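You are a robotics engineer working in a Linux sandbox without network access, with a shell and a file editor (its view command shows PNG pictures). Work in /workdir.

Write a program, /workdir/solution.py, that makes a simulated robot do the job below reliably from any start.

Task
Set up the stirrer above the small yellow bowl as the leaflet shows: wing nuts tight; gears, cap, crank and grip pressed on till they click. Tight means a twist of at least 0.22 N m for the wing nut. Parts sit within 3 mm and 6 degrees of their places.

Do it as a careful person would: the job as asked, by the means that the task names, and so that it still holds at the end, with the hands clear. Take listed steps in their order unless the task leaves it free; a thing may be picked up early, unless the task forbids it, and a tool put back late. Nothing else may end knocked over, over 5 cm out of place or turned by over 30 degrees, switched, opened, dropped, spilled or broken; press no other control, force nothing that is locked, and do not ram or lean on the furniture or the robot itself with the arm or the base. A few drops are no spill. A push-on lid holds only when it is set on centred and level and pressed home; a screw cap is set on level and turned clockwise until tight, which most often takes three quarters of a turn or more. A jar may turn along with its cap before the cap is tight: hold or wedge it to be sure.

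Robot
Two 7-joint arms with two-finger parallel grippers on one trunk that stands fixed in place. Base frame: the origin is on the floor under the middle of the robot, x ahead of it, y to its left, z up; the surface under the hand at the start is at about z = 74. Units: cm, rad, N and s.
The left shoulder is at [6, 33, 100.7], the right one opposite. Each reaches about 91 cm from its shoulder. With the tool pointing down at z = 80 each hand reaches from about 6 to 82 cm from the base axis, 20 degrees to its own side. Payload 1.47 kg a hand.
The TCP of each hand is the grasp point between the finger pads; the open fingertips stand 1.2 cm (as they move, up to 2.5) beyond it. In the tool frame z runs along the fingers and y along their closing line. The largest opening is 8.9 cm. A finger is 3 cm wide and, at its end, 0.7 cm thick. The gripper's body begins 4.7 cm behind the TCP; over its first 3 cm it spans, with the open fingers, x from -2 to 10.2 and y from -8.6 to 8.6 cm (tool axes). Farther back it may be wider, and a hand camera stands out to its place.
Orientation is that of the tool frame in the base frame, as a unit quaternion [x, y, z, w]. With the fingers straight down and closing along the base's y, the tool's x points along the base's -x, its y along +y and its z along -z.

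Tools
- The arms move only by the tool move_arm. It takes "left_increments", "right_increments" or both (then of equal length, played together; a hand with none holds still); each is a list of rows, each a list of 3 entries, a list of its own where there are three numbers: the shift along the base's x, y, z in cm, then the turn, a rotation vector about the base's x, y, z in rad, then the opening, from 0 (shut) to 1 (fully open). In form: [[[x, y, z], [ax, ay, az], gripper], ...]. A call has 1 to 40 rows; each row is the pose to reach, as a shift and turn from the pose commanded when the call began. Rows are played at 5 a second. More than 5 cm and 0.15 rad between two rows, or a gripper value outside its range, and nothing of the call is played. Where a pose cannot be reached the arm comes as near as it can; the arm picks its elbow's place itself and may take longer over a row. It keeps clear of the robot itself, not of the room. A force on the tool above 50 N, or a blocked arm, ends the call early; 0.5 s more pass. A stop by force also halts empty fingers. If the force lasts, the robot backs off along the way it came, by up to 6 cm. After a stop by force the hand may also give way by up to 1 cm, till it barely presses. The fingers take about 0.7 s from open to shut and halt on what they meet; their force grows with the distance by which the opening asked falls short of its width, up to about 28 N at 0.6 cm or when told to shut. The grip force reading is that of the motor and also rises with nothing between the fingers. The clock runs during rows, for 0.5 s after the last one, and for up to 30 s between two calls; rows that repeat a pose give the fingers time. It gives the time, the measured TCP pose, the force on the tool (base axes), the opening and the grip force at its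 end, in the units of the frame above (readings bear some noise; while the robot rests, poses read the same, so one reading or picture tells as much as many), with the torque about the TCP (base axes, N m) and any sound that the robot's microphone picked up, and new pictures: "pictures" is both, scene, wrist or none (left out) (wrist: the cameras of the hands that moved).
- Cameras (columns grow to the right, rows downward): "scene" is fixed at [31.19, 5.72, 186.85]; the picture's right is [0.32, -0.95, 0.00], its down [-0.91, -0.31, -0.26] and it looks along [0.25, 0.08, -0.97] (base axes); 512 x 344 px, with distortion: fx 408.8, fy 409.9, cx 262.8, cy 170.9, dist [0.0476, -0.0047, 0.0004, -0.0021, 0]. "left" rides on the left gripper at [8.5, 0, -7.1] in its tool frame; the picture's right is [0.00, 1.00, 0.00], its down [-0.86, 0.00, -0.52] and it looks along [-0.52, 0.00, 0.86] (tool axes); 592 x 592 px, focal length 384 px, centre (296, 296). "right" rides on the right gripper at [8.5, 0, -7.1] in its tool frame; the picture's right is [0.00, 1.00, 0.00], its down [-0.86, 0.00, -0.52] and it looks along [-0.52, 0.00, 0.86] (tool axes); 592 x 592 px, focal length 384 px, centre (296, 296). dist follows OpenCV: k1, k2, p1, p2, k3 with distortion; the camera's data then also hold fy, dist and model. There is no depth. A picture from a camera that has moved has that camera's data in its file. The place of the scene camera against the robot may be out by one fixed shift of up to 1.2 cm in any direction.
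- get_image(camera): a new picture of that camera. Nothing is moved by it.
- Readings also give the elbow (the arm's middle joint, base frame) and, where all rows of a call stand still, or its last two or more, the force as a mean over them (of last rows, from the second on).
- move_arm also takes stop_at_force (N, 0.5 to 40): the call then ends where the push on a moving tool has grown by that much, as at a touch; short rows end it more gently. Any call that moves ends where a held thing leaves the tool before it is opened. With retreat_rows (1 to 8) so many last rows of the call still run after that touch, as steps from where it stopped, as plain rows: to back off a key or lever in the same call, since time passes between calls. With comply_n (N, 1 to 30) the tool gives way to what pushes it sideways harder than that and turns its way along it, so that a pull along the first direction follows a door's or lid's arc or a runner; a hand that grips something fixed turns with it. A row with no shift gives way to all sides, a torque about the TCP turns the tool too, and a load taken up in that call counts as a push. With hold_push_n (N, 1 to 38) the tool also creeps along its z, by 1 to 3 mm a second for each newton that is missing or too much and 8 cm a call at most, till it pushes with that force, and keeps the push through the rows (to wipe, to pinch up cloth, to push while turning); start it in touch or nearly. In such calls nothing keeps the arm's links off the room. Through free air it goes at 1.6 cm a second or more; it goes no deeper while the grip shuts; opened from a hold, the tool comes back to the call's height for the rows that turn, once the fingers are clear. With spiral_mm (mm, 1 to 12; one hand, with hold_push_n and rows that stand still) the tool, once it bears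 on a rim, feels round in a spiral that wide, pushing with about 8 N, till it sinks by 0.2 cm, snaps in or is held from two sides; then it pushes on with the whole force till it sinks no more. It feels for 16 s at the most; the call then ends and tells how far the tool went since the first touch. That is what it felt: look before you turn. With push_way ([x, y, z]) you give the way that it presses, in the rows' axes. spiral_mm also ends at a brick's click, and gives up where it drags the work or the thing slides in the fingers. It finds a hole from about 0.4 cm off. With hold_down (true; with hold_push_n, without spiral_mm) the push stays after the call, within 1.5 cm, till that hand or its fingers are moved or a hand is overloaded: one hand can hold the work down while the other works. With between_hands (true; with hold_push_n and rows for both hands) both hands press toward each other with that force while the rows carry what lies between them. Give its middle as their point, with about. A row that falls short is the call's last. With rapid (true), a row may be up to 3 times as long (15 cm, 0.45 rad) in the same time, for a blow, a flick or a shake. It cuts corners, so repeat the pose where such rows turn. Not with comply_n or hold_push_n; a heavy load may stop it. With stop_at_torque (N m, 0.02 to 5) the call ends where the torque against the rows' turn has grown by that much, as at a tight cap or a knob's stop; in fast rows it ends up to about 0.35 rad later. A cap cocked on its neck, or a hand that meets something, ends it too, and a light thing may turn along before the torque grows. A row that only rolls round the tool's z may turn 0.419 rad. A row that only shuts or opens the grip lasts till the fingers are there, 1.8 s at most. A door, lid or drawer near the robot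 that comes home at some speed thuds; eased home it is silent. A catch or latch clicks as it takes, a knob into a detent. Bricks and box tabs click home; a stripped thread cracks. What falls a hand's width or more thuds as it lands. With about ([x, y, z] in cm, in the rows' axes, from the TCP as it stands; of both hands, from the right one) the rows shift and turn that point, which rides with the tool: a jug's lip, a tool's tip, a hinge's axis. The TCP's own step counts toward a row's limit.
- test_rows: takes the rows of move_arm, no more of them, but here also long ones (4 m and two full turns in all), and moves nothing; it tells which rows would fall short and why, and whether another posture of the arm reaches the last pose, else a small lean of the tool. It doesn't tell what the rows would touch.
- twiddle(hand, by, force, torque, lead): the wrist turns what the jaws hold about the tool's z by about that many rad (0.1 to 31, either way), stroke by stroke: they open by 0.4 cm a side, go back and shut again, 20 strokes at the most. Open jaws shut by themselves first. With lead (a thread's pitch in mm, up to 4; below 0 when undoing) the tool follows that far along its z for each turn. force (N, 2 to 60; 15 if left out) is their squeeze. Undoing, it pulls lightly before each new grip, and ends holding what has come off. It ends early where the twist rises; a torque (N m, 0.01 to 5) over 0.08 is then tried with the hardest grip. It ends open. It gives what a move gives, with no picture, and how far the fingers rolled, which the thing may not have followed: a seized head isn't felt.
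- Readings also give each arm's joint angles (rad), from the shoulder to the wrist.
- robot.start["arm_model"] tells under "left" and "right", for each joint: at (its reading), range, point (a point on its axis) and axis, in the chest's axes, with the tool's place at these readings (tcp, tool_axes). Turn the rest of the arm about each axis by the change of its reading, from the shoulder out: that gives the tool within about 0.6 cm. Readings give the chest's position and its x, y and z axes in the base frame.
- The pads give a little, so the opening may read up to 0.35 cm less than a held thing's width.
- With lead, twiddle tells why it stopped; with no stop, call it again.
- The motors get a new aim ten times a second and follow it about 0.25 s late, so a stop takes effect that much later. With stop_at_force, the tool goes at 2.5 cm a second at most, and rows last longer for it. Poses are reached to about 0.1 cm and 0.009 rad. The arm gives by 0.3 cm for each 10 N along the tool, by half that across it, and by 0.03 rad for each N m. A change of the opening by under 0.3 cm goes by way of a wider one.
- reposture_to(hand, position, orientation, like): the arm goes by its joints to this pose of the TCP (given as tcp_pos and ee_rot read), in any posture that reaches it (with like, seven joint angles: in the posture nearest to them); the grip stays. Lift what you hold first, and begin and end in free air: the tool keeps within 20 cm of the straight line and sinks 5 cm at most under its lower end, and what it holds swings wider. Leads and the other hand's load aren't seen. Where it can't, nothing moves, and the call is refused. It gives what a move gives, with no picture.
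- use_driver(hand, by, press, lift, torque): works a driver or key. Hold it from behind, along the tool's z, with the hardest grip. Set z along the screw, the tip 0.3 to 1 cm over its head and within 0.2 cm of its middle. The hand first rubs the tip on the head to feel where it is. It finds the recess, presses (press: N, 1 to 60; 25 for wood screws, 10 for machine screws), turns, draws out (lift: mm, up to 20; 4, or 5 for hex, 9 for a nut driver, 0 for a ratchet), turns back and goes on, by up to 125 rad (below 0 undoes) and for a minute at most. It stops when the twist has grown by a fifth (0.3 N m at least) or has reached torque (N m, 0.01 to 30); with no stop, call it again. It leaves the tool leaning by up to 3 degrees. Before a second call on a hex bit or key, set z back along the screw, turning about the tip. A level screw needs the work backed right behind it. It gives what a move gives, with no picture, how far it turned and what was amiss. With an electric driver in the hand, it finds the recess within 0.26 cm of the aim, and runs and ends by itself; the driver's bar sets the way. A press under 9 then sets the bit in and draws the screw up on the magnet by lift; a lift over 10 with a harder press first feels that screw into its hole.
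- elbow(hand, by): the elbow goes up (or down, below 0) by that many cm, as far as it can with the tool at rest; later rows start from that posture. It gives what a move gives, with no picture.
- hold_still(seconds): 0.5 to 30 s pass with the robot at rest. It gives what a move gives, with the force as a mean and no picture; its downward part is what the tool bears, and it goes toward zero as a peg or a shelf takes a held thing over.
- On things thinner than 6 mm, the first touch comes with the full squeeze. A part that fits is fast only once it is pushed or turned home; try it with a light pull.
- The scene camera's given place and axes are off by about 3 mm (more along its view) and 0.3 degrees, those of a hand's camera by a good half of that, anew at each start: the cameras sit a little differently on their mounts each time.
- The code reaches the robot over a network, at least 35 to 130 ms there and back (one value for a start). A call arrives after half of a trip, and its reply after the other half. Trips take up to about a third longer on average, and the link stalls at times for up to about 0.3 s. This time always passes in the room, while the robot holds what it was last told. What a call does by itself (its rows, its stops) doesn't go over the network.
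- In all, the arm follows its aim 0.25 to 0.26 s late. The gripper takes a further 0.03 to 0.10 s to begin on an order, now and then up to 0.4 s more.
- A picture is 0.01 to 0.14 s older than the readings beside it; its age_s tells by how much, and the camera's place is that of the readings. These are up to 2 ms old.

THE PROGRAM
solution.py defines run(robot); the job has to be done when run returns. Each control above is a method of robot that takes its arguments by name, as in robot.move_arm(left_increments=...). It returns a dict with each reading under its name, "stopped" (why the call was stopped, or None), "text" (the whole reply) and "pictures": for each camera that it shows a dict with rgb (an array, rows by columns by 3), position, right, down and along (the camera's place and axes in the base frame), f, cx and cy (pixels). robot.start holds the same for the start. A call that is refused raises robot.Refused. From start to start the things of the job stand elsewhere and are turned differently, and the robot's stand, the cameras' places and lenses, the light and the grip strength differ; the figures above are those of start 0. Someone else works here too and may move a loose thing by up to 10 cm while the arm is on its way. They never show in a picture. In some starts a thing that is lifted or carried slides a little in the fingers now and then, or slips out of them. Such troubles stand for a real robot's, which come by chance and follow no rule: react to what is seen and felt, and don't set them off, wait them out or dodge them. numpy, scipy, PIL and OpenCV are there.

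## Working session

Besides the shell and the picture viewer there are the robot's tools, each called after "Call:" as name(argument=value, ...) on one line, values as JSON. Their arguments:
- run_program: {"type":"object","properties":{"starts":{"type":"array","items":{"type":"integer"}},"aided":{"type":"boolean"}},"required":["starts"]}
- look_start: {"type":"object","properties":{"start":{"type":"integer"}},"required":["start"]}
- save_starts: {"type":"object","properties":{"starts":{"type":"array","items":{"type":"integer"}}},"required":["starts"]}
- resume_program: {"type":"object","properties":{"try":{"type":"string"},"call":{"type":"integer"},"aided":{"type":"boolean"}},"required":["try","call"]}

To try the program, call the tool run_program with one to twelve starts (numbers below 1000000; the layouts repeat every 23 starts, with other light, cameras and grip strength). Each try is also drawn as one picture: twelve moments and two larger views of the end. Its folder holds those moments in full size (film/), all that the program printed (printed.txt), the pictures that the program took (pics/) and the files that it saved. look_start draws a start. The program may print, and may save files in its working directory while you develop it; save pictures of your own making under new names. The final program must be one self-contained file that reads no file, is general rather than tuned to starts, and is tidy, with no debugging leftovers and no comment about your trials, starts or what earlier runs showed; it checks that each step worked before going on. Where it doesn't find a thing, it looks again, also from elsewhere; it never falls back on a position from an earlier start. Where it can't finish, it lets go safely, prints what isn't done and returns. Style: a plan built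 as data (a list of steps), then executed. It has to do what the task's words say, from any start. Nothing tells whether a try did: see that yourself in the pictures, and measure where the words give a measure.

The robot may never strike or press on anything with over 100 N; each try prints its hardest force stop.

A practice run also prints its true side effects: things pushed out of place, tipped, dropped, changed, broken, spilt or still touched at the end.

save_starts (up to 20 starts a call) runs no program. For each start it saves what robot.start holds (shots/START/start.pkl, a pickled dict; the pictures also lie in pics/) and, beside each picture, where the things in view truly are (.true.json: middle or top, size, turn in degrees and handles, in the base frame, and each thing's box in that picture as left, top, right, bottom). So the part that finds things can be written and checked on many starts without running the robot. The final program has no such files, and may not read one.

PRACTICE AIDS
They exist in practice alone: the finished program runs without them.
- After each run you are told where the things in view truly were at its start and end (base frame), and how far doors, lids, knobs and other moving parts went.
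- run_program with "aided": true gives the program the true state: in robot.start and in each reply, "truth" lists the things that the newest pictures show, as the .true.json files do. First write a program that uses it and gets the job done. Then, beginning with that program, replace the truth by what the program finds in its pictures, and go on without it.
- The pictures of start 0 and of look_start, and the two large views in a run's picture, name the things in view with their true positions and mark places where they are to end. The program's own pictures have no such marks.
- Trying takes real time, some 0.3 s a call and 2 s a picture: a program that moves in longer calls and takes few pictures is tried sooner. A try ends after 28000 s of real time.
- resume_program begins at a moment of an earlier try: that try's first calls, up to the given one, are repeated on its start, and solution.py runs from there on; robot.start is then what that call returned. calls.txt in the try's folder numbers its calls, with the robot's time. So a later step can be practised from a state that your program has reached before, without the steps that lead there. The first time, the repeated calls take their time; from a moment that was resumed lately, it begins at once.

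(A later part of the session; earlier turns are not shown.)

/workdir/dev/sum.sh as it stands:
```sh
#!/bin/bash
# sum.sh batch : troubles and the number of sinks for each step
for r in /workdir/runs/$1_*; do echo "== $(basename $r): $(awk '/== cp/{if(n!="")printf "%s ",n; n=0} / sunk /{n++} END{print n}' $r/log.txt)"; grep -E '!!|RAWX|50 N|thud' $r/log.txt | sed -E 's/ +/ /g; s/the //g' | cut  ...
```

Call:
run_program(starts=[46,47,48,49,55,64,67,58], aided=true)

```text
start 46: the program ran to its end; ended at 1109 s after 612 calls; force stops 0; side effects: none; picture: runs/022_start46/film.png
truly, at the start (base frame, cm): stirrer base middle [66.4, 17.7, 81.7], turned -88.0 degrees; small folding bowl middle [53.0, 51.7, 78.1], turned 80.0 degrees; stirrer bridge middle [52.3, 15.0, 74.6], turned 94.0 degrees; long pillar middle [59.3, -10.5, 78.1], turned -44.0 degrees; rim clamp middle [44.9, -22.7, 74.5], turned -117.0 degrees; short spacer middle [50.5, -18.4, 75.1], turned 61.0 degrees; white beater middle [82.8, 48.3, 75.7], turned 130.0 degrees; long pillar middle [78.4, -7.3, 78.1], turned -162.0 degrees; rim clamp middle [73.0, -34.3, 74.5], turned 87.0 degrees; short spacer middle [51.4, -13.6, 75.1], turned 2.0 degrees; wing nut middle [61.7, -25.8, 75.1], turned 17.0 degrees; wing nut middle [68.1, -12.7, 75.1], turned 38.0 degrees; beater gear middle [44.0, -12.7, 75.0], turned -99.0 degrees; beater gear middle [48.1, -36.1, 75.0], turned -137.0 degrees; spindle cap middle [63.2, -4.5, 74.7], turned 31.0 degrees; stirrer crank middle [53.9, -24.3, 75.6], turned 37.0 degrees
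truly, at the end (base frame, cm): stirrer base middle [66.3, 17.7, 81.7], turned -88.0 degrees; small folding bowl middle [66.6, 17.8, 79.5], turned 22.0 degrees; stirrer bridge middle [66.4, 17.7, 87.3], turned -88.0 degrees; red beater middle [66.5, 14.9, 84.9], turned 166.0 degrees; rim clamp middle [65.9, 29.2, 84.0], turned -88.0 degrees; short spacer middle [66.8, 4.9, 85.6], turned 83.0 degrees; white beater middle [66.3, 20.5, 84.4], turned 21.0 degrees; long pillar middle [66.9, 4.8, 79.5], turned -131.0 degrees; rim clamp middle [66.8, 6.2, 84.0], turned 92.0 degrees; wing nut middle [66.8, 4.9, 89.0], turned -49.0 degrees; wing nut middle [65.8, 30.5, 89.0], turned -29.0 degrees; beater gear middle [66.3, 20.5, 90.3], turned -99.0 degrees; beater gear middle [66.5, 14.9, 90.3], turned 163.0 degrees; spindle cap middle [66.3, 20.5, 92.1], turned 47.0 degrees; stirrer crank middle [66.6, 12.5, 93.5], turned -87.0 degrees; crank grip middle [66.7, 9.9, 95.7], turned -8.0 degrees
the stirrer is set up

start 47: the program ran to its end; ended at 927 s after 486 calls; force stops 0; side effects: none; picture: runs/022_start47/film.png
truly, at the start (base frame, cm): stirrer base middle [62.9, 22.0, 81.7], turned -85.0 degrees; small folding bowl middle [44.5, 55.1, 78.1], turned 139.0 degrees; stirrer bridge middle [34.4, 20.9, 74.6], turned -90.0 degrees; red beater middle [71.0, 51.3, 75.7], turned -91.0 degrees; long pillar middle [72.9, -13.4, 78.1], turned -120.0 degrees; rim clamp middle [71.1, -6.2, 74.5], turned -156.0 degrees; short spacer middle [40.3, -23.9, 75.1], turned -117.0 degrees; white beater middle [46.3, 36.7, 75.7], turned 5.0 degrees; long pillar middle [63.0, -26.8, 75.0], turned -178.0 degrees; rim clamp middle [52.6, 1.0, 74.5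], turned 70.0 degrees; short spacer middle [41.2, 8.9, 75.1], turned -166.0 degrees; wing nut middle [46.0, 23.0, 75.1], turned 92.0 degrees; wing nut middle [69.8, 1.5, 75.1], turned -70.0 degrees; beater gear middle [47.3, 15.8, 75.0], turned 97.0 degrees; beater gear middle [41.2, 1.0, 75.0], turned 155.0 degrees; spindle cap middle [34.5, -25.6, 74.7], turned -116.0 degrees
truly, at the end (base frame, cm): stirrer base middle [62.8, 22.1, 81.7], turned -85.0 degrees; small folding bowl middle [62.8, 21.9, 79.5], turned 115.0 degrees; stirrer bridge middle [62.7, 22.0, 87.3], turned -85.0 degrees; red beater middle [63.0, 19.3, 84.9], turned -167.0 degrees; long pillar middle [61.8, 34.8, 79.5], turned -135.0 degrees; rim clamp middle [63.7, 10.5, 84.0], turned 96.0 degrees; white beater middle [62.5, 24.8, 84.4], turned 17.0 degrees; long pillar middle [63.9, 9.2, 79.5], turned 73.0 degrees; rim clamp middle [61.9, 33.6, 84.0], turned -85.0 degrees; wing nut middle [63.9, 9.3, 89.0], turned 124.0 degrees; beater gear middle [63.0, 19.3, 90.3], turned 103.0 degrees; beater gear middle [62.5, 24.8, 90.3], turned -138.0 degrees; spindle cap middle [62.5, 24.8, 92.1], turned -82.0 degrees; stirrer crank middle [62.9, 17.0, 93.5], turned -93.0 degrees; crank grip middle [62.7, 14.3, 95.7], turned 60.0 degrees
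the stirrer is set up

start 48: the program ran to its end; ended at 1221 s after 639 calls; force stops 0; side effects: none; picture: runs/022_start48/film.png
truly, at the start (base frame, cm): stirrer base middle [47.8, 17.7, 81.7], turned -97.0 degrees; small folding bowl middle [37.2, 61.1, 78.1], turned 47.0 degrees; stirrer bridge middle [31.9, 20.8, 74.6], turned 94.0 degrees; red beater middle [58.2, 39.0, 83.1], turned 167.0 degrees; long pillar middle [63.7, -8.5, 78.1], turned 84.0 degrees; rim clamp middle [41.7, -21.0, 74.5], turned -132.0 degrees; short spacer middle [45.1, -10.0, 75.1], turned 109.0 degrees; white beater middle [48.1, 39.6, 75.8], turned 94.0 degrees; long pillar middle [37.3, -13.7, 78.1], turned 67.0 degrees; rim clamp middle [49.8, -21.3, 74.5], turned -71.0 degrees; short spacer middle [63.8, 4.8, 75.1], turned -149.0 degrees; wing nut middle [50.3, -3.4, 75.1], turned -108.0 degrees; wing nut middle [31.4, -20.1, 75.1], turned -132.0 degrees; beater gear middle [30.3, -0.9, 75.0], turned -97.0 degrees; beater gear middle [35.2, -32.5, 75.0], turned -12.0 degrees; spindle cap middle [27.7, -26.1, 74.7], turned 19.0 degrees
truly, at the end (base frame, cm): stirrer base middle [47.7, 17.8, 81.7], turned -98.0 degrees; small folding bowl middle [47.6, 17.8, 79.5], turned -3.0 degrees; stirrer bridge middle [47.7, 17.7, 87.3], turned 82.0 degrees; red beater middle [47.3, 15.0, 84.9], turned 54.0 degrees; long pillar middle [46.1, 5.1, 79.5], turned 152.0 degrees; rim clamp middle [49.2, 29.2, 84.0], turned -98.0 degrees; short spacer middle [46.1, 5.0, 85.6], turned 114.0 degrees; white beater middle [48.2, 20.6, 84.4], turned -133.0 degrees; rim clamp middle [46.2, 6.4, 84.0], turned 82.0 degrees; wing nut middle [49.4, 30.5, 89.0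], turned -74.0 degrees; wing nut middle [46.0, 5.1, 89.0], turned -96.0 degrees; beater gear middle [48.2, 20.6, 90.3], turned -48.0 degrees; beater gear middle [47.3, 15.0, 90.3], turned 49.0 degrees; spindle cap middle [48.2, 20.6, 92.1], turned -30.0 degrees; stirrer crank middle [47.0, 12.7, 93.5], turned -98.0 degrees; crank grip middle [46.6, 10.1, 95.7], turned 60.0 degrees
the stirrer is set up

start 49: the program ran to its end; ended at 1047 s after 564 calls; force stops 0; side effects: none; picture: runs/022_start49/film.png
truly, at the start (base frame, cm): stirrer base middle [50.0, 20.0, 81.7], turned -90.0 degrees; small folding bowl middle [41.2, 58.4, 78.1], turned -134.0 degrees; stirrer bridge middle [31.1, 24.2, 74.6], turned -87.0 degrees; red beater middle [51.6, 41.0, 75.7], turned -1.0 degrees; long pillar middle [63.5, -14.6, 78.1], turned 56.0 degrees; rim clamp middle [46.9, -27.9, 74.5], turned 123.0 degrees; short spacer middle [62.8, 24.1, 75.1], turned 120.0 degrees; white beater middle [62.6, 50.9, 75.7], turned 16.0 degrees; long pillar middle [45.2, -18.1, 78.1], turned -128.0 degrees; rim clamp middle [64.7, -2.0, 74.5], turned 82.0 degrees; short spacer middle [36.5, -21.9, 75.1], turned 87.0 degrees; wing nut middle [49.0, -12.4, 75.1], turned 43.0 degrees; wing nut middle [43.2, -4.2, 75.1], turned -53.0 degrees; beater gear middle [32.2, -4.9, 75.0], turned -141.0 degrees; beater gear middle [35.0, -14.6, 75.0], turned 42.0 degrees; spindle cap middle [38.2, -30.2, 74.7], turned 51.0 degrees
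truly, at the end (base frame, cm): stirrer base middle [49.9, 20.1, 81.7], turned -90.0 degrees; small folding bowl middle [49.9, 19.9, 79.5], turned 151.0 degrees; stirrer bridge middle [49.9, 20.0, 87.3], turned -91.0 degrees; red beater middle [50.0, 17.2, 84.9], turned 61.0 degrees; long pillar middle [49.8, 7.3, 79.5], turned 134.0 degrees; rim clamp middle [49.9, 8.6, 84.0], turned 89.0 degrees; short spacer middle [50.1, 32.9, 85.6], turned 99.0 degrees; white beater middle [50.0, 22.7, 84.4], turned -67.0 degrees; long pillar middle [50.1, 32.9, 79.5], turned -72.0 degrees; rim clamp middle [50.2, 31.6, 84.0], turned -85.0 degrees; wing nut middle [49.8, 7.3, 89.0], turned 62.0 degrees; wing nut middle [50.0, 32.9, 89.0], turned -39.0 degrees; beater gear middle [50.0, 17.2, 90.3], turned -143.0 degrees; beater gear middle [50.0, 22.7, 90.3], turned 34.0 degrees; spindle cap middle [50.0, 22.7, 92.1], turned 4.0 degrees; stirrer crank middle [50.0, 14.8, 93.5], turned -90.0 degrees
the stirrer is set up

start 55: the program ran to its end; ended at 1093 s after 634 calls; force stops 0; side effects: none; picture: runs/022_start55/film.png
truly, at the start (base frame, cm): stirrer base middle [57.8, 15.7, 81.7], turned 97.0 degrees; small folding bowl middle [45.5, 51.6, 78.1], turned 44.0 degrees; stirrer bridge middle [74.8, 18.1, 74.6], turned -89.0 degrees; red beater middle [82.9, 47.7, 75.7], turned -161.0 degrees; long pillar middle [49.9, -28.0, 78.1], turned -145.0 degrees; rim clamp middle [55.5, -7.5, 74.5], turned -179.0 degrees; short spacer middle [46.2, -14.1, 75.1], turned -32.0 degrees; white beater middle [67.1, 55.5, 75.8], turned 70.0 degrees; long pillar middle [61.4, -16.5, 78.1], turned 93.0 degrees; rim clamp middle [44.2, 11.3, 74.5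], turned 98.0 degrees; short spacer middle [43.5, 4.1, 75.1], turned 54.0 degrees; wing nut middle [49.9, -34.6, 75.1], turned 135.0 degrees; wing nut middle [48.3, -5.6, 75.1], turned -170.0 degrees; beater gear middle [74.1, -15.0, 75.0], turned -23.0 degrees; beater gear middle [40.3, -16.7, 75.0], turned -180.0 degrees; spindle cap middle [39.5, -6.5, 74.7], turned 150.0 degrees
truly, at the end (base frame, cm): stirrer base middle [57.7, 15.7, 81.7], turned 97.0 degrees; small folding bowl middle [57.9, 15.8, 79.5], turned -24.0 degrees; stirrer bridge middle [57.7, 15.6, 87.3], turned -83.0 degrees; long pillar middle [56.1, 28.3, 79.5], turned 169.0 degrees; long pillar middle [59.3, 3.0, 79.5], turned 75.0 degrees; wing nut middle [59.3, 3.0, 89.0], turned -166.0 degrees; wing nut middle [56.1, 28.4, 89.0], turned 154.0 degrees; beater gear middle [58.1, 12.8, 90.3], turned -11.0 degrees; beater gear middle [57.3, 18.4, 90.3], turned -165.0 degrees; spindle cap middle [57.3, 18.4, 92.1], turned 180.0 degrees; stirrer crank middle [58.4, 10.5, 93.5], turned -84.0 degrees; crank grip middle [58.7, 7.9, 95.7], turned -49.0 degrees
the stirrer is set up

start 64: the program ran to its end; ended at 1316 s after 678 calls; force stops 0; side effects: none; picture: runs/022_start64/film.png
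truly, at the start (base frame, cm): stirrer base middle [64.1, 23.6, 81.7], turned 90.0 degrees; small folding bowl middle [45.5, 56.4, 78.1], turned -113.0 degrees; stirrer bridge middle [42.2, 25.6, 74.6], turned -97.0 degrees; red beater middle [67.3, 65.6, 75.7], turned 114.0 degrees; long pillar middle [57.5, -7.6, 78.1], turned 139.0 degrees; rim clamp middle [51.6, -1.2, 74.5], turned -121.0 degrees; short spacer middle [42.1, -6.7, 75.1], turned -26.0 degrees; white beater middle [73.6, 45.8, 75.7], turned -2.0 degrees; long pillar middle [47.6, -14.9, 78.1], turned -96.0 degrees; rim clamp middle [41.7, 4.4, 74.5], turned 65.0 degrees; short spacer middle [50.3, 10.8, 75.1], turned 43.0 degrees; wing nut middle [74.1, -4.1, 75.1], turned 103.0 degrees; wing nut middle [56.9, -13.2, 75.1], turned -154.0 degrees; beater gear middle [44.2, -26.6, 75.0], turned -72.0 degrees; beater gear middle [57.1, -20.9, 75.0], turned 1.0 degrees; spindle cap middle [79.2, -14.9, 74.7], turned -146.0 degrees
truly, at the end (base frame, cm): stirrer base middle [64.0, 23.6, 81.7], turned 90.0 degrees; small folding bowl middle [63.9, 23.4, 79.5], turned -174.0 degrees; stirrer bridge middle [64.0, 23.6, 87.3], turned -90.0 degrees; long pillar middle [64.0, 36.4, 79.5], turned -108.0 degrees; long pillar middle [64.1, 10.9, 79.5], turned -165.0 degrees; wing nut middle [64.0, 10.8, 89.0], turned -36.0 degrees; wing nut middle [63.9, 36.4, 89.0], turned -92.0 degrees; beater gear middle [64.0, 20.9, 90.3], turned -74.0 degrees; beater gear middle [64.0, 26.5, 90.3], turned 31.0 degrees; spindle cap middle [64.0, 26.5, 92.1], turned -142.0 degrees; stirrer crank middle [64.1, 18.5, 93.5], turned -88.0 degrees; crank grip middle [64.2, 15.9, 95.7], turned 158.0 degrees
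the stirrer is set up

start 67: the program ran to its end; ended at 1027 s after 543 calls; force stops 0; side effects: none; picture: runs/022_start67/film.png
truly, at the start (base frame, cm): stirrer base middle [50.0, 20.0, 81.7], turned -90.0 degrees; small folding bowl middle [41.7, 50.9, 78.1], turned 81.0 degrees; stirrer bridge middle [34.0, 20.0, 74.6], turned -90.0 degrees; red beater middle [60.6, 57.8, 75.7], turned 14.0 degrees; long pillar middle [45.7, -20.7, 78.1], turned 166.0 degrees; rim clamp middle [44.9, -5.7, 74.5], turned -93.0 degrees; short spacer middle [72.5, -12.0, 75.1], turned 47.0 degrees; white beater middle [35.9, 34.3, 76.3], turned 120.0 degrees; long pillar middle [49.1, -13.2, 78.1], turned -64.0 degrees; rim clamp middle [30.9, -20.3, 74.5], turned -157.0 degrees; short spacer middle [62.2, 13.2, 75.1], turned 136.0 degrees; wing nut middle [27.7, -5.9, 75.1], turned -85.0 degrees; wing nut middle [65.5, -2.4, 75.1], turned 165.0 degrees; beater gear middle [34.9, -6.8, 75.0], turned 22.0 degrees; beater gear middle [46.2, -27.8, 75.0], turned 39.0 degrees; spindle cap middle [51.0, -7.7, 74.7], turned -94.0 degrees
truly, at the end (base frame, cm): stirrer base middle [50.0, 20.0, 81.7], turned -90.0 degrees; small folding bowl middle [49.8, 20.0, 79.5], turned 37.0 degrees; stirrer bridge middle [50.0, 20.1, 87.3], turned -90.0 degrees; long pillar middle [50.0, 7.2, 79.5], turned 111.0 degrees; long pillar middle [50.0, 32.8, 79.5], turned 3.0 degrees; wing nut middle [50.0, 32.8, 89.0], turned -38.0 degrees; wing nut middle [50.0, 7.2, 89.0], turned 120.0 degrees; beater gear middle [50.0, 22.9, 90.3], turned 8.0 degrees; beater gear middle [50.0, 17.3, 90.3], turned -47.0 degrees; spindle cap middle [50.0, 22.9, 92.1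], turned -122.0 degrees; stirrer crank middle [49.9, 15.0, 93.5], turned -92.0 degrees; crank grip middle [49.8, 12.3, 95.7], turned 147.0 degrees
the stirrer is set up

start 58: the program ran to its end; ended at 1020 s after 502 calls; force stops 0; side effects: none; picture: runs/022_start58/film.png
truly, at the start (base frame, cm): stirrer base middle [55.0, 15.0, 81.7], turned -90.0 degrees; small folding bowl middle [41.6, 52.0, 78.1], turned -32.0 degrees; stirrer bridge middle [39.0, 15.0, 74.6], turned -90.0 degrees; red beater middle [48.7, 32.1, 76.3], turned 22.0 degrees; long pillar middle [77.0, -26.4, 78.1], turned -27.0 degrees; rim clamp middle [67.5, 21.4, 74.5], turned 43.0 degrees; short spacer middle [38.6, -3.0, 75.1], turned 108.0 degrees; white beater middle [72.4, 50.8, 75.7], turned -55.0 degrees; long pillar middle [47.7, -3.2, 78.1], turned 98.0 degrees; rim clamp middle [75.1, -18.8, 74.5], turned -100.0 degrees; short spacer middle [53.1, -20.4, 75.1], turned -82.0 degrees; wing nut middle [34.4, -36.4, 75.1], turned 13.0 degrees; wing nut middle [49.0, -9.5, 75.1], turned 152.0 degrees; beater gear middle [56.4, -31.7, 75.0], turned 151.0 degrees; beater gear middle [41.7, -22.6, 75.0], turned -76.0 degrees; spindle cap middle [73.7, -11.4, 74.7], turned 5.0 degrees
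truly, at the end (base frame, cm): stirrer base middle [55.0, 15.0, 81.7], turned -90.0 degrees; small folding bowl middle [54.9, 15.2, 79.5], turned -61.0 degrees; stirrer bridge middle [55.1, 15.0, 87.3], turned -90.0 degrees; rim clamp middle [54.9, 26.6, 84.0], turned -90.0 degrees; long pillar middle [55.1, 27.9, 79.5], turned -180.0 degrees; wing nut middle [55.0, 2.2, 89.0], turned 6.0 degrees; wing nut middle [55.0, 27.8, 89.0], turned 143.0 degrees; beater gear middle [55.1, 17.8, 90.3], turned -154.0 degrees; beater gear middle [55.1, 12.1, 90.3], turned -168.0 degrees; spindle cap middle [55.1, 17.8, 92.1], turned 73.0 degrees; stirrer crank middle [55.0, 9.8, 93.5], turned -90.0 degrees; crank grip middle [55.0, 7.1, 95.7], turned -39.0 degrees
the stirrer is set up
```

```bash
cd /workdir; dev/sum.sh 022; for r in runs/022_*; do echo "$r $(grep -E 'mounted bowl' $r/log.txt | tail -1 | sed -E 's/.* d\[/[/; s/edge.*//') $(grep ' T rim clamp' $r/log.txt | grep '84.0\]' | awk '{printf "%s:%s ",$1,$(NF-1)}' | cut -c1-150) base $(grep 'T stirrer base' $r/log.txt | tail -1 | awk '{print $(NF-1)}')"; done
```

```text
== 022_start46: 2 3 3 3 3 11 17 9 1 5 2 2 8 3 2 3 4
 580 !! wing nut slipped out; 829 !! red beater slipped out;
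== 022_start47: 2 7 4 3 6 4 3 9 1 1 2 2 3 3 6 3 3
== 022_start48: 2 4 3 3 3 4 3 9 1 1 2 30 3 3 2 3 3
 910 ~ row 16 : held thing left tool | heard: thud; 910 !! cap slipped out; 938 !! place is out of reach; 1018 ~ row 14 : held thing left tool | heard: thud; 1018 !! cap slipped out; 1045 !! there is no way to take cap;
== 022_start49: 2 3 6 5 3 3 7 9 1 1 2 2 7 3 6 3 3
 715 ~ row 13 : held thing left tool | heard: thud; 715 !! red beater slipped out; 818 !! fingers missed gear; 863 ~ row 18 : held thing left tool | heard: thud; 863 !! cap slipped out; 880 !! there is no way to take cap;
== 022_start55: 2 3 33 22 4 6 3 9 1 1 2 2 3 3 5 3 3
 133 !! pillar slipped out;
== 022_start58: 2 3 4 8 3 3 3 10 1 1 2 2 3 3 2 7 3
 96 !! there is no way to take wing nut; 841 ~ row 8 : held thing left tool | heard: thud; 841 !! gear slipped out;
== 022_start64: 2 3 8 7 7 10 3 11 1 1 2 2 3 3 2 3 3
 807 !! fingers missed red beater; 970 !! crank is not where it was; 1059 !! fingers missed crank; 1282 !! fingers missed grip;
== 022_start67: 2 5 3 7 7 3 3 9 1 1 2 2 3 3 6 3 3
 356 !! fingers missed white beater;
runs/022_start46 [0.14 0.11 0.01][0.1 -0.2 -0.0]  189:-89.0 222:93.0 342:92.0 368:-88.0 564:92.0 742:92.0  base -88.0
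runs/022_start47 [0.10 -0.12 0.01][0.1 -0.0 -0.0]  224:-85.0 264:96.0 507:96.0 507:-85.0 651:96.0  base -85.0
runs/022_start48 [-0.05 -0.04 0.04][-0.1 -0.2 0.0]  223:-97.0 258:83.0 503:-97.0 649:-98.0 649:82.0  base -98.0
runs/022_start49 [-0.05 -0.09 -0.06][-0.1 0.1 0.0]  236:-90.0 269:90.0 519:-85.0 662:89.0 799:89.0  base -90.0
runs/022_start55 [0.17 0.11 0.02][0.2 -0.1 0.0]  382:-83.0 414:97.0 453:-84.0 521:-83.0 663:-83.0 663:98.0 809:98.0  base 97.0
runs/022_start58 [-0.10 0.02 -0.02][-0.0 -0.1 -0.0]  232:-90.0 267:90.0 520:88.0 717:88.0  base -90.0
runs/022_start64 [-0.05 -0.21 -0.00][-0.1 0.1 -0.0]  221:-90.0 265:90.0 386:90.0 542:-89.0 717:90.0 717:-90.0  base 90.0
runs/022_start67 [-0.16 -0.09 -0.02][-0.0 0.1 0.0]  230:-90.0 275:89.0 569:89.0  base -90.0
```

```bash
cd /workdir; ls; wc -l src/*.py; cat dev/build.sh; cat dev/x_trace.py; cat dev/x_1.py
```

```text
dev
pics
runs
shots
solution.py
src
src_old1
src_old2
src_old3
src_old4
src_old5
src_old6
start0
    12 src/00_head.py
   135 src/10_geometry.py
   207 src/20_shapes.py
   513 src/30_sight.py
   183 src/40_arm.py
   244 src/50_room.py
   174 src/60_grasps.py
   642 src/70_work.py
    32 src/80_plan.py
  2142 total
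#!/bin/bash
# build.sh [run step [last]] : dev build
cd /workdir; { cat src/*.py; if [ -n "$1" ] && [ "$1" != - ]; then echo "RESUME=('$1',$2)"; else echo "RESUME=None"; fi; echo "LAST=${3:-99}; SHORT=[$SHORT]"; cat dev/x_trace.py dev/x_1.py; } > solution.py
python -m pyflakes solution.py 2>/dev/null | head; python -c "import ast;ast.parse(open('/workdir/solution.py').read())"
import pickle,time,re,traceback,os
LOG=open('log.txt','w',buffering=1); SHOTS=[]; STATE={'clock':0,'step':'','calls':0}
ALL={s.name:s for s in (BASE,RACK,STRIP,LEAFLET,BOWL,BRIDGE,POST)+LOOSE}
def f(v,n=2): return '['+' '.join(f'{x:.{n}f}' for x in np.ravel(v))+']'
def dd(a,b):
    d=difference(a,b); return f(d[:3])+f(np.degrees(d[3:]),1)
def log(*a): print(f"{STATE['clock']:5.0f}",*a,file=LOG)
class Counted:
    def __init__(s,r): s._r=r; s.start=r.start; s.Refused=r.Refused
    def __getattr__(s,n):
        def call(**k):
            STATE['calls']+=1; return getattr(s._r,n)(**k)
        return call
_note=Arm.note
def note(self,reply):
    _note(self,reply); STATE['clock']=reply['clock']
    STATE.setdefault('keys',set(reply)); new=set(reply)-STATE['keys']
    STATE["keys"]|=new
    extra=[l for l in reply['text'].split('\n') if not re.match(r'(clock|left_|right_|chest|stops so far|stopped in|\w+ joints allow)',l) and l.strip()]
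    st=re.sub(r'; the commanded.*|\(\w+ hand\)|stopped in ','',reply['stopped'] or '').replace('the force on the tool changed by as much as was asked','force')
    if reply['stopped'] and 'raw' not in STATE: STATE['raw']=1; log('RAW',reply['stopped'])
    if extra or st: log('      ~',st,'|',' / '.join(extra)[:200])
Arm.note=note
TRUE={}
def tell(reply):
    now={}
    for t in reply.get('truth') or []:
        if t['name'] in ('stirrer base','small folding bowl','stirrer bridge') or t['centre'][2]>76.5 and 'pillar' not in t['name']:
            key=(t['name'],tuple(t['centre']),t['yaw'],t['tilt'])
            if key not in TRUE: TRUE[key]=1; log('      T',t['name'],t['centre'],t['yaw'],t['tilt'])
_pic=Arm.picture
def pic(self):
    r=self.robot.get_image(camera=self.name); tell(r); return View(r['pictures'][self.name],self)
Arm.picture=pic
_vi=View.__init__
def vi(self,picture,arm):
    _vi(self,picture,arm); self.raw=picture
View.__init__=vi
def trace(self,tag,thing=None,view=None,before=None,pick=None,direct=None):
    route=pick
    if thing is None: return log(tag)
    if tag in('survey','search'):
        k=STATE[tag]=STATE.get(tag,0)+1
        pickle.dump([dict(v.raw,hand=v.arm.name,tag='s',width=v.width,offset=v.arm.camera_offset) for v in thing],open('views.pkl' if tag=='survey' and k==1 else f'{tag}{k}.pkl','wb'))
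        pickle.dump({a.name:a.camera_offset for a in self.arms},open('offsets.pkl','wb'))
        return log(tag,len(self.things),[dd(a.camera_error,np.eye(4)) for a in self.arms] if tag=='survey' else '')
    arm=self.active; s=f'{tag} {thing.shape.name}'
    if route: s+=f' {route.arm.name} direct={direct} hold {thing.shape.holds.index(route.hold)} cost {route.cost:.2f} steep {steepness(route.reach.pose):.2f} open {route.reach.opening:.1f} at {f(thing.pose[:3,3],1)}'
    if before is not None: s+=' d'+dd(thing.pose,before)
    if view:
        v=view; O=[t for t in self.things if np.linalg.norm(t.pose-thing.pose)>0 and not(t.shape in(thing.shape,) or t.shape.tips is thing.shape)]
        s+=f' edge {edge_match([thing],[v],O):.2f}'+(f' col {colour_match(thing,v):.2f}' if thing.shape.colour else '')
        if not hasattr(v,'number'):
            v.number=STATE['n']=STATE.get('n',0)+1; cv2.imwrite(f'v{v.number:03d}.png',v.rgb.astype(np.uint8)[...,::-1])
        s+=f' #{v.number}'
        name=thing.shape.name if thing.shape.name!='tips' else 'tips '+[n for n,x in ALL.items() if x.tips is thing.shape][0]
        SHOTS.append(dict(tag=tag,step=STATE['step'],n=v.number,shape=name,pose=thing.pose,before=before,cam={k:x for k,x in v.raw.items() if k!='rgb'},hand=v.arm.name,err=v.arm.camera_error,width=v.width,tool=arm.pose,tint=v.arm.tint,things=[(t.shape.name,t.pose) for t in self.things]))
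        pickle.dump(SHOTS,open('shots.pkl','wb'))
    elif not route: s+=f' w {arm.width:.2f} F{f(arm.force,1)} T{f(arm.torque)} j7 {arm.joints[6]:.2f}'
    log('  ',s)
Room.trace=trace
class Saver(pickle.Pickler):
    def persistent_id(s,o):
        if isinstance(o,Counted): return ('robot',)
        if isinstance(o,list) and o and isinstance(o[0],Step): return ('plan',)
        if isinstance(o,Shape): return ('shape',o.name)
        if isinstance(o,type) and o.__name__ in('Worker','Arm','Chain','Thing'): return ('class',o.__name__)
def checkpoint(w,k):
    with open(f'cp{k:02d}.pkl','wb') as o: Saver(o).dump((w,STATE['calls']))
    log(f'== cp{k:02d} call',STATE['calls'],STATE['step'])
def restore(path,robot):
    class Loader(pickle.Unpickler):
        def persistent_load(s,p): return robot if p[0]=='robot' else make_plan() if p[0]=='plan' else ALL[p[1]] if p[0]=='shape' else globals()[p[1]]
    w,STATE['calls']=Loader(open(path,'rb')).load()
    for a in w.arms:
        a.chain.roll_sense=np.sign(a.chain.axes[6]@a.chain.tool[:3,2]); a.opening=a.width; a.__dict__.setdefault('shunned',[])
    w.__dict__.setdefault('plan',make_plan()); w.__dict__.setdefault('cleared',[]); w.feet=[Thing(POST, shift(*arm.chain.points[0][:2], TABLE)) for arm in w.arms]
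    return w
Arm.trace=lambda self,d: log('        aim',f(d[:3]),f(np.degrees(d[3:]),1))

_print=print
def print(*a,**k):
    if 'not done' in str(a[0]) or 'set up' in str(a[0]) or len(a)>1: _print(*a,**k)
def layout(robot):
    P={i:pickle.load(open(f'/workdir/dev/pos.pkl','rb'))[i] for i in range(23)}
    return min(P,key=lambda i:np.linalg.norm(np.subtract(P[i],robot.start['left_tcp_pos']+robot.start['right_tcp_pos'])))
_run,_perform=run,Worker.perform
def perform(w,step):
    k=w.plan.index(step); STATE['step']=step.name; checkpoint(w,k)
    return k<LAST and _perform(w,step)
Worker.perform=perform
def run(robot):
    robot=Counted(robot)
    try:
        if not RESUME: return _run(robot)
        w=restore(f'/workdir/runs/{RESUME[0]}/cp{RESUME[1]:02d}.pkl',robot); pickle.dump({a.name:a.camera_offset for a in w.arms},open('offsets.pkl','wb'))
        for step in w.plan[RESUME[1]:]:
            if not w.perform(step): print('not done',step.name); break
        w.withdraw()
    except Exception as e:
        log('!!',traceback.format_exc()[-900:]); _print('CRASH',repr(e))
```

```bash
cd /workdir; cat src/00_head.py src/10_geometry.py src/20_shapes.py
```

```text
"""Sets up the bowl stirrer as its leaflet shows."""

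import functools
import itertools
import math
from dataclasses import dataclass, field

import cv2
import numpy as np
from scipy.spatial import ConvexHull, cKDTree
from scipy.spatial.transform import Rotation

# ---------------------------------------------------------------- geometry

X, Y, Z = np.eye(3)
TABLE = 74.0


def unit(vector):
    return np.asarray(vector, float) / np.linalg.norm(vector)


def frame(position=(0, 0, 0), rotation=np.eye(3)):
    pose = np.eye(4)
    pose[:3, :3], pose[:3, 3] = rotation, position
    return pose


def shift(x=0.0, y=0.0, z=0.0):
    return frame((x, y, z))


def turn(vector):
    return frame(rotation=Rotation.from_rotvec(vector).as_matrix())


def inverse(pose):
    return np.linalg.inv(pose)


def apply(pose, points):
    return np.asarray(points) @ pose[:3, :3].T + pose[:3, 3]


def rotation_vector(pose):
    return Rotation.from_matrix(pose[:3, :3]).as_rotvec()


def difference(new, old):
    """Shift and turn, in the base's axes, that lead from one pose to another."""
    return np.r_[new[:3, 3] - old[:3, 3], rotation_vector(new[:3, :3] @ old[:3, :3].T)]


def moved(pose, step):
    """The pose after a shift and a turn about its own origin, in the base's axes."""
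    return frame(pose[:3, 3] + step[:3], turn(step[3:])[:3, :3] @ pose[:3, :3])


def alike(one, other, margin=1.5):
    """Whether two poses are within a margin in cm, with turns counted at 12 cm."""
    return np.linalg.norm(difference(one, other) * (1, 1, 1, 12, 12, 12)) < margin


def yaw_of(pose):
    return math.atan2(pose[1, 0], pose[0, 0])


def wrap(angle, period=2 * np.pi):
    return (angle + period / 2) % period - period / 2


def inset(points, borders):
    """How far each point lies within some straight borders, seen from above."""
    return -(np.asarray(points)[..., :2] @ borders[:, :2].T + borders[:, 2]).max(-1)


def circle(radius, z, x=0.0, y=0.0):
    angles = np.linspace(0, 2 * np.pi, 24 if radius < 2 else 60, endpoint=False)
    radius *= 1 + angles[1] ** 2 / 12
    return np.c_[x + radius * np.cos(angles), y + radius * np.sin(angles), np.full_like(angles, z)]


def rounded(x0, x1, half, corner, z):
    """Outline of a rectangle with round corners."""
    angles = np.linspace(0, np.pi / 2, 4)
    centres = [(x1 - corner, half - corner), (x0 + corner, half - corner),
               (x0 + corner, corner - half), (x1 - corner, corner - half)]
    return np.array([(x + corner * np.cos(a + k * np.pi / 2), y + corner * np.sin(a + k * np.pi / 2), z)
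                     for k, (x, y) in enumerate(centres) for a in angles])


def corners(xs, ys, zs):
    return np.array(list(itertools.product(xs, ys, zs)), float)


class Solid:
    """The convex hull of some points."""

    def __init__(self, *groups):
        points = np.vstack(groups)
        hull = ConvexHull(points)
        self.points = points[hull.vertices]
        self.faces = points[hull.simplices]
        self.planes = np.unique(hull.equations.round(5), axis=0)
        self.centre = (points.min(0) + points.max(0)) / 2
        self.radius = np.linalg.norm(points - self.centre, axis=1).max()

    def distance(self, points):
        return (points @ self.planes[:, :3].T + self.planes[:, 3]).max(-1)

    def hides(self, eye, points, margin):
        """Which of the points cannot be seen from the eye."""
        rays = points - eye
        nearest = np.clip(rays @ (self.centre - eye) / (rays ** 2).sum(1), 0, 1)[:, None] * rays + eye
        hidden = np.linalg.norm(nearest - self.centre, axis=1) < self.radius + margin
        if hidden.any():
            outside = self.planes[:, :3] @ eye + self.planes[:, 3] - margin
            rate = rays[hidden] @ self.planes[:, :3].T + 1e-9
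            when = -outside / rate
            enter = np.where(rate < 0, when, 0).max(1)
            hidden[hidden] = enter < np.minimum(np.where(rate > 0, when, 1).min(1), 1)
        return hidden

    def surface(self, spacing):
        """Points spread over the surface."""
        points = []
        for a, b, c in self.faces:
            n = int(max(np.linalg.norm([b - a, c - a, c - b], axis=1)) / spacing) + 1
            i, j = np.nonzero(np.add.outer(np.arange(n + 1), np.arange(n + 1)) <= n)
            points.append(a + np.outer(i / n, b - a) + np.outer(j / n, c - a))
        points = np.vstack(points)
        return points[np.unique((points / spacing).round(), axis=0, return_index=True)[1]]


def lathe(*profile, x=0.0):
    """A solid of revolution from pairs of radius and height."""
    return Solid(*[circle(radius, z, x) for radius, z in profile])


def slab(x0, x1, half, corner, z0, z1):
    return Solid(rounded(x0, x1, half, corner, z0), rounded(x0, x1, half, corner, z1))


def box(xs, ys, zs):
    return Solid(corners(xs, ys, zs))


# ---------------------------------------------------------------- the things

MAKESHIFT, LAST_RESORT = 1.0, 2.5    # the costs of holds that serve only to lay a thing over, and of those it may swing in


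@dataclass(eq=False)
class Hold:
    """A line on a thing along which the pads can close on it: z runs up the line and y across it."""

    pose: np.ndarray
    length: float
    width: float
    cost: float = 0.0


def holds(low, high, width, x=0.0, turns=(0,), cost=0.0):
    return [Hold(shift(x, 0, low) @ turn(Z * angle), high - low, width, cost) for angle in turns]


@dataclass(eq=False)
class Shape:
    """A kind of thing, in its own frame; z is up once it is in its place."""

    name: str
    solids: list                                # convex pieces; the first `painted` bear the colour
    rims: list = field(default_factory=list)    # edges in faces that look along z, or against it if at z = 0
    colour: str = ""
    painted: int = 9
    rests: tuple = ((0, 0),)                    # pitch and roll of the ways in which it may lie
    period: float = 0.0                         # the least turn about z that shows; 0 if it is round
    count: int = 1
    wires: list = field(default_factory=list)   # pieces that take up room but are seen through
    holds: list = field(default_factory=list)
    mouth: np.ndarray = None                    # the opening through which its rims are seen, if it is hollow
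    flip: np.ndarray = None                     # the move that turns it over, if it looks the same then
    tips: "Shape" = None                        # the ends of the pins on which it takes other parts
    floor: tuple = None                         # half length, half width and height of a face on which parts may lie

    def cloud(self):
        return np.vstack([solid.surface(0.5 if solid.radius < 6 else 0.9) for solid in self.solids + self.wires])

    def points(self):
        return np.vstack([solid.points for solid in self.solids + self.wires])

    def heart(self):
        """The middle of the coloured pieces."""
        points = np.vstack([solid.points for solid in self.solids[:self.painted]])
        return (points.min(0) + points.max(0)) / 2

    def radius(self):
        return np.linalg.norm(self.points - self.heart, axis=1).max()


@dataclass(eq=False)
class Thing:
    shape: Shape
    pose: np.ndarray
    carrier: "Thing" = None                     # what it has been mounted on
    merit: float = 0.0                          # how well the pictures in which it was found showed it
    doubts: int = 0                             # how often it was found again where it had seemed not to be

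    @property
    def heart(self):
        return apply(self.pose, self.shape.heart)

    @property
    def cloud(self):
        return apply(self.pose, self.shape.cloud)


def joined(things):
    """Some things as one, in the frame of the first."""
    shape = Shape("whole", [], period=2 * np.pi)
    for thing in things:
        pose = inverse(things[0].pose) @ thing.pose
        shape.solids += [Solid(apply(pose, solid.points)) for solid in thing.shape.solids]
        shape.wires += [Solid(apply(pose, solid.points)) for solid in thing.shape.wires]
        shape.rims += [apply(pose, rim) for rim in thing.shape.rims if thing.shape.mouth is None]
    return Thing(shape, things[0].pose)


QUARTER = np.pi / 2
PLATE_TOP, ROD_TOP, ROD_SPREAD, BEATER_SPREAD, CRANK_THROW = 1.4, 15.4, 12.8, 2.8, 5.0


def pin(low, top, x=0.0):
    return lathe((0.39, low), (0.39, top - 0.1), (0.29, top), x=x)


def tips(top, *xs):
    return Shape("tips", [pin(top - 1.45, top, x) for x in xs], [circle(0.29, top, x) for x in xs])


def turned_over(height):
    return shift(z=height) @ turn(X * np.pi)


def tube(name, length, grips):
    return Shape(name, [lathe((1.08, 0), (1.08, length))], [circle(0.46, length)], "black",
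                 rests=((0, 0), (QUARTER, 0)), count=2, holds=grips, flip=turned_over(length))


def beater(colour, top):
    solids = [lathe((1.96, 0), (1.96, 1.4)), lathe((1.35, -1.4), (1.59, -1.15), (1.59, 0)),
              pin(1.4, top), lathe((0.23, -5.6), (0.23, -1.4))]
    cage = lathe((0.3, -11.1), (1.1, -10.1), (1.3, -7), (0.25, -5.6))
    grips = (holds(1.65, top, 0.78) + holds(0.25, 1.4, 3.96, cost=0.3) + holds(-0.8, 1.4, 3.96, cost=0.2)
             + holds(-5.2, -1.6, 0.55, cost=MAKESHIFT) + holds(-10, -7, 2.3, cost=LAST_RESORT))
    return Shape(colour + " beater", solids, [], colour, 2, ((1.485, 0), (0, 0)), wires=[cage], holds=grips,
                 tips=tips(top, 0))


def wing(side):
    points = [(0.7, 0.25), (1.5, 0.3), (2.1, 1.35), (2.05, 2.15), (1.35, 2.2), (0.7, 1.25)]
    return Solid([(side * x, y, z) for x, z in points for y in (-0.16, 0.16)])


BASE = Shape("base", [slab(-14.92, 14.92, 7.43, 0.75, 0, PLATE_TOP)]
             + [pin(PLATE_TOP, ROD_TOP, x) for x in (-ROD_SPREAD, ROD_SPREAD)],
             [circle(6.85, 1.8), circle(5.98, 1.8)], period=np.pi, tips=tips(ROD_TOP, -ROD_SPREAD, ROD_SPREAD),
             floor=(14.9, 7.4, PLATE_TOP))
RACK = Shape("rack", [box((-8.2, 8.2), (-2.8, 2.8), zs) for zs in ((11.3, 12.5), (0, 0.5))]
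             + [box(xs, (-2.8, 2.8), (0.5, 11.3)) for xs in ((-8.2, -7.2), (7.2, 8.2))],
             [circle(1.73, 12.5, x) for x in (-3.7, 3.7)], period=np.pi)
STRIP = Shape("peg strip", [box((-11, 11), (-2.4, 2.4), (0, 0.8))], period=np.pi,
              wires=[lathe((0.33, 0.8), (0.33, 2.2), x=x) for x in (8, 2.04, -3.48)] + [lathe((0.46, 0.8), (0.46, 2.55), x=-8.28)],
              floor=(11, 2.4, 0.8))
LEAFLET = Shape("leaflet", [box((0, 19), (-21, 21), (0, 0.4)),
                            Solid(corners((0, 0.5), (-21, 21), (0.5,)), corners((15, 15.5), (-21, 21), (26.6,)))],
                period=2 * np.pi)
BOWL = Shape("bowl", [lathe((9.98, 7.5), (9.98, 8.2))], [circle(8.81, 6.95), circle(6.03, 1.83)],
             wires=[lathe((5.6, 0), (6.2, 1.8), (9.1, 7), (9.1, 7.5))], mouth=circle(8.7, 8.2), floor=(5, 5, 0.3),
             holds=[Hold(shift(0, 9.41, 7.77) @ turn(-X * 0.625) @ shift(z=-3.1) @ turn(Z * angle), 3.4, 1.25)
                    for angle in (0, np.pi)])
BOWL.cloud = np.vstack([circle(radius, z) for radius, z in (
    (2, 0.3), (4, 0.3), (5.6, 0), (6.1, 1.8), (6.8, 3.1), (7.5, 4.4), (8.2, 5.7), (8.9, 7), (8.9, 8.2), (10, 7.5), (10, 8.2))])
BRIDGE = Shape("bridge", [slab(-14.47, 14.47, 2.58, 0.57, 0, 1.2)],
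               [circle(radius, 1.2, side * x) for radius, x in ((1.67, BEATER_SPREAD), (0.48, ROD_SPREAD))
                for side in (1, -1)], period=np.pi, floor=(14.4, 2.5, 1.2),
               holds=[holds(0.2, 1.2, 5.16, x, cost=0.1 * abs(x) + LAST_RESORT * (abs(x) > 3))[0]
                      for x in (0, 2.8, -2.8, 5.5, -5.5, 8.5, -8.5)])
PILLAR = tube("pillar", 8.15, holds(6.5, 8.15, 2.16) + holds(3.5, 8.15, 2.16, cost=0.1))
SPACER = tube("spacer", 2.2, holds(0.35, 2.2, 2.16))
CLAMP = Shape("rim clamp", [slab(-1.35, 4.01, 1.29, 0.47, 0, 1)], [circle(0.47, 1)], "blue",
              rests=((0, 0), (0, QUARTER)), period=2 * np.pi, count=2, flip=turned_over(1),
              holds=holds(0.22, 1, 2.58, 0.5) + holds(0.22, 1, 2.58, 0.5, (np.pi,), 0.1)
              + holds(0.22, 1, 5.36, 1.33, (QUARTER, -QUARTER), 0.3))
NUT = Shape("wing nut", [lathe((0.89, 0), (0.89, 1.2)), wing(1), wing(-1)], [circle(0.42, 1.2), circle(0.42, 0)], "grey",
            rests=((0, 0), (0, QUARTER), (0.36, QUARTER), (-0.36, QUARTER), (0, 2.2)), period=np.pi, count=2,
            holds=holds(0.3, 1.2, 1.78) + holds(0.9, 2.2, 4.2, 0, (QUARTER,), MAKESHIFT)
            + holds(1.35, 2.2, 4.2, 0, (QUARTER,), MAKESHIFT + 0.5))
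WHITE, RED = beater("white", 4.38), beater("red", 5.28)
GEAR = Shape("gear", [lathe((2.63, 0), (2.63, 0.82)), lathe((1.09, 0.82), (1.09, 2))],
             [circle(0.42, 2), circle(0.42, 0)], "orange", rests=((0, 0), (np.pi, 0), (2.5, 0), (QUARTER, 0)), count=2,
             holds=holds(1.0, 2, 2.18) + holds(-0.5, 0.82, 5.45, cost=MAKESHIFT))
CAP = Shape("cap", [lathe((0.78, 0), (0.78, 1.2), (0.58, 1.38))], [circle(0.42, 0)], "black",
            rests=((0, 0), (QUARTER, 0), (np.pi, 0)), holds=holds(0.25, 1.2, 1.56))
GRIP = Shape("grip", [lathe((1.08, 0), (1.08, 1.6)), lathe((1.08, 1.6), (1.23, 1.95), (1.23, 2.63), (0.98, 2.93))],
             [circle(0.42, 0)], "black", rests=((0, 0), (1.5, 0), (np.pi, 0)), holds=holds(0.9, 2.63, 2.46))
CRANK = Shape("crank", [lathe((1.09, 0), (1.09, 1.87)),
                        Solid(*[end for z in (1.87, 2.78) for end in (rounded(-1.08, 0.12, 1.05, 0.47, z),
                                                                      circle(0.8, z, CRANK_THROW))]),
                        pin(2.78, 4.33, CRANK_THROW)], [circle(0.42, 0)], "red", 2,
              ((0.36, 0.15), (0.36, -0.15), (0.06, QUARTER), (0.06, -QUARTER), (-0.25, np.pi)), 2 * np.pi,
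              holds=holds(0.3, 1.87, 2.18) + holds(0.3, 1.87, 2.18, 0, (np.pi,), 0.1)
              + holds(0.2, 2.8, 6.88, 2.36, (QUARTER, -QUARTER), 0.8)
              + holds(1.6, 2.8, 6.88, 2.36, (QUARTER, -QUARTER), MAKESHIFT + 0.3)
              + holds(3.0, 4.33, 0.78, CRANK_THROW, (0, np.pi), LAST_RESORT),
              tips=tips(4.33, CRANK_THROW))
POST = Shape("arm's foot", [lathe((7, 0), (7, 34))])
LOOSE = (GEAR, CLAMP, CRANK, RED, WHITE, PILLAR, GRIP, SPACER, CAP, NUT)

MOUNT = frame((8.5, 0, -7.12), np.array([[0, -0.856, -0.517], [1, 0, 0], [0, -0.517, 0.856]]))
FULL_WIDTH = 8.88
FINGER_EDGES = np.array([[(1.11, 4.45, 1.09), (-1.09, 4.45, 1.08)], [(-1.51, 4.45, 0.62), (-1.51, 4.45, -2.39)],
                         [(1.59, 5.12, 0.7), (1.59, 5.12, -0.56)], [(1.49, 4.75, 1.04), (1.49, 5.14, 1.04)],
                         [(1.18, 5.52, -0.62), (1.18, 5.53, -2.69)]])


def tip_reach(width):
    """How far the fingertips stand beyond the TCP at an opening."""
    return float(np.interp(width, [0, 2.7, 4.0, 5.3, 7.1, 8.9], [2.48, 2.52, 2.42, 2.26, 1.88, 1.22]))


@functools.lru_cache(maxsize=None)
def finger_solids(width):
    tip, half = tip_reach(width), width / 2
    knuckle = corners((-1.3, 1.3), np.array([-2, 0]) + 5.75 + 0.33 * width, np.array([-1.3, 0.9]) + tip - 7.7)
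    pivot = corners((-1.5, 1.5), (half + 0.3, half + 1.75), (tip - 4.9, tip - 3.5))
    parts = [corners((-1.5, 1.5), (half, half + 0.7), (tip - 1.4, tip)),
             corners((-1.5, 1.5), (half, half + 1.35), (tip - 4.2, tip - 1.3)),
             np.vstack([pivot, knuckle]),
             np.vstack([pivot, corners((-1.5, 1.5), (1.0, 2.6), (-6, -4.7))])]
    return [Solid(points * (1, side, 1)) for points in parts for side in (1, -1)]


HAND_BODY = [Solid(corners((-2.1, 2.1), (-4.6, 4.6), (-4.7,)), corners((-3.1, 3.1), (-5.4, 5.4), (-7,)),
                   corners((-4, 4), (-5.4, 5.4), (-16,))),
             box((-6, -3), (-1.8, 1.8), (-12.8, -8.4)),
             Solid(corners((7.3, 10.6), (-1.6, 1.6), (-9.6, -6.2)), corners((3,), (-1, 1), (-13.2, -11))),
             lathe((4.7, -15), (4.7, -31))]
```

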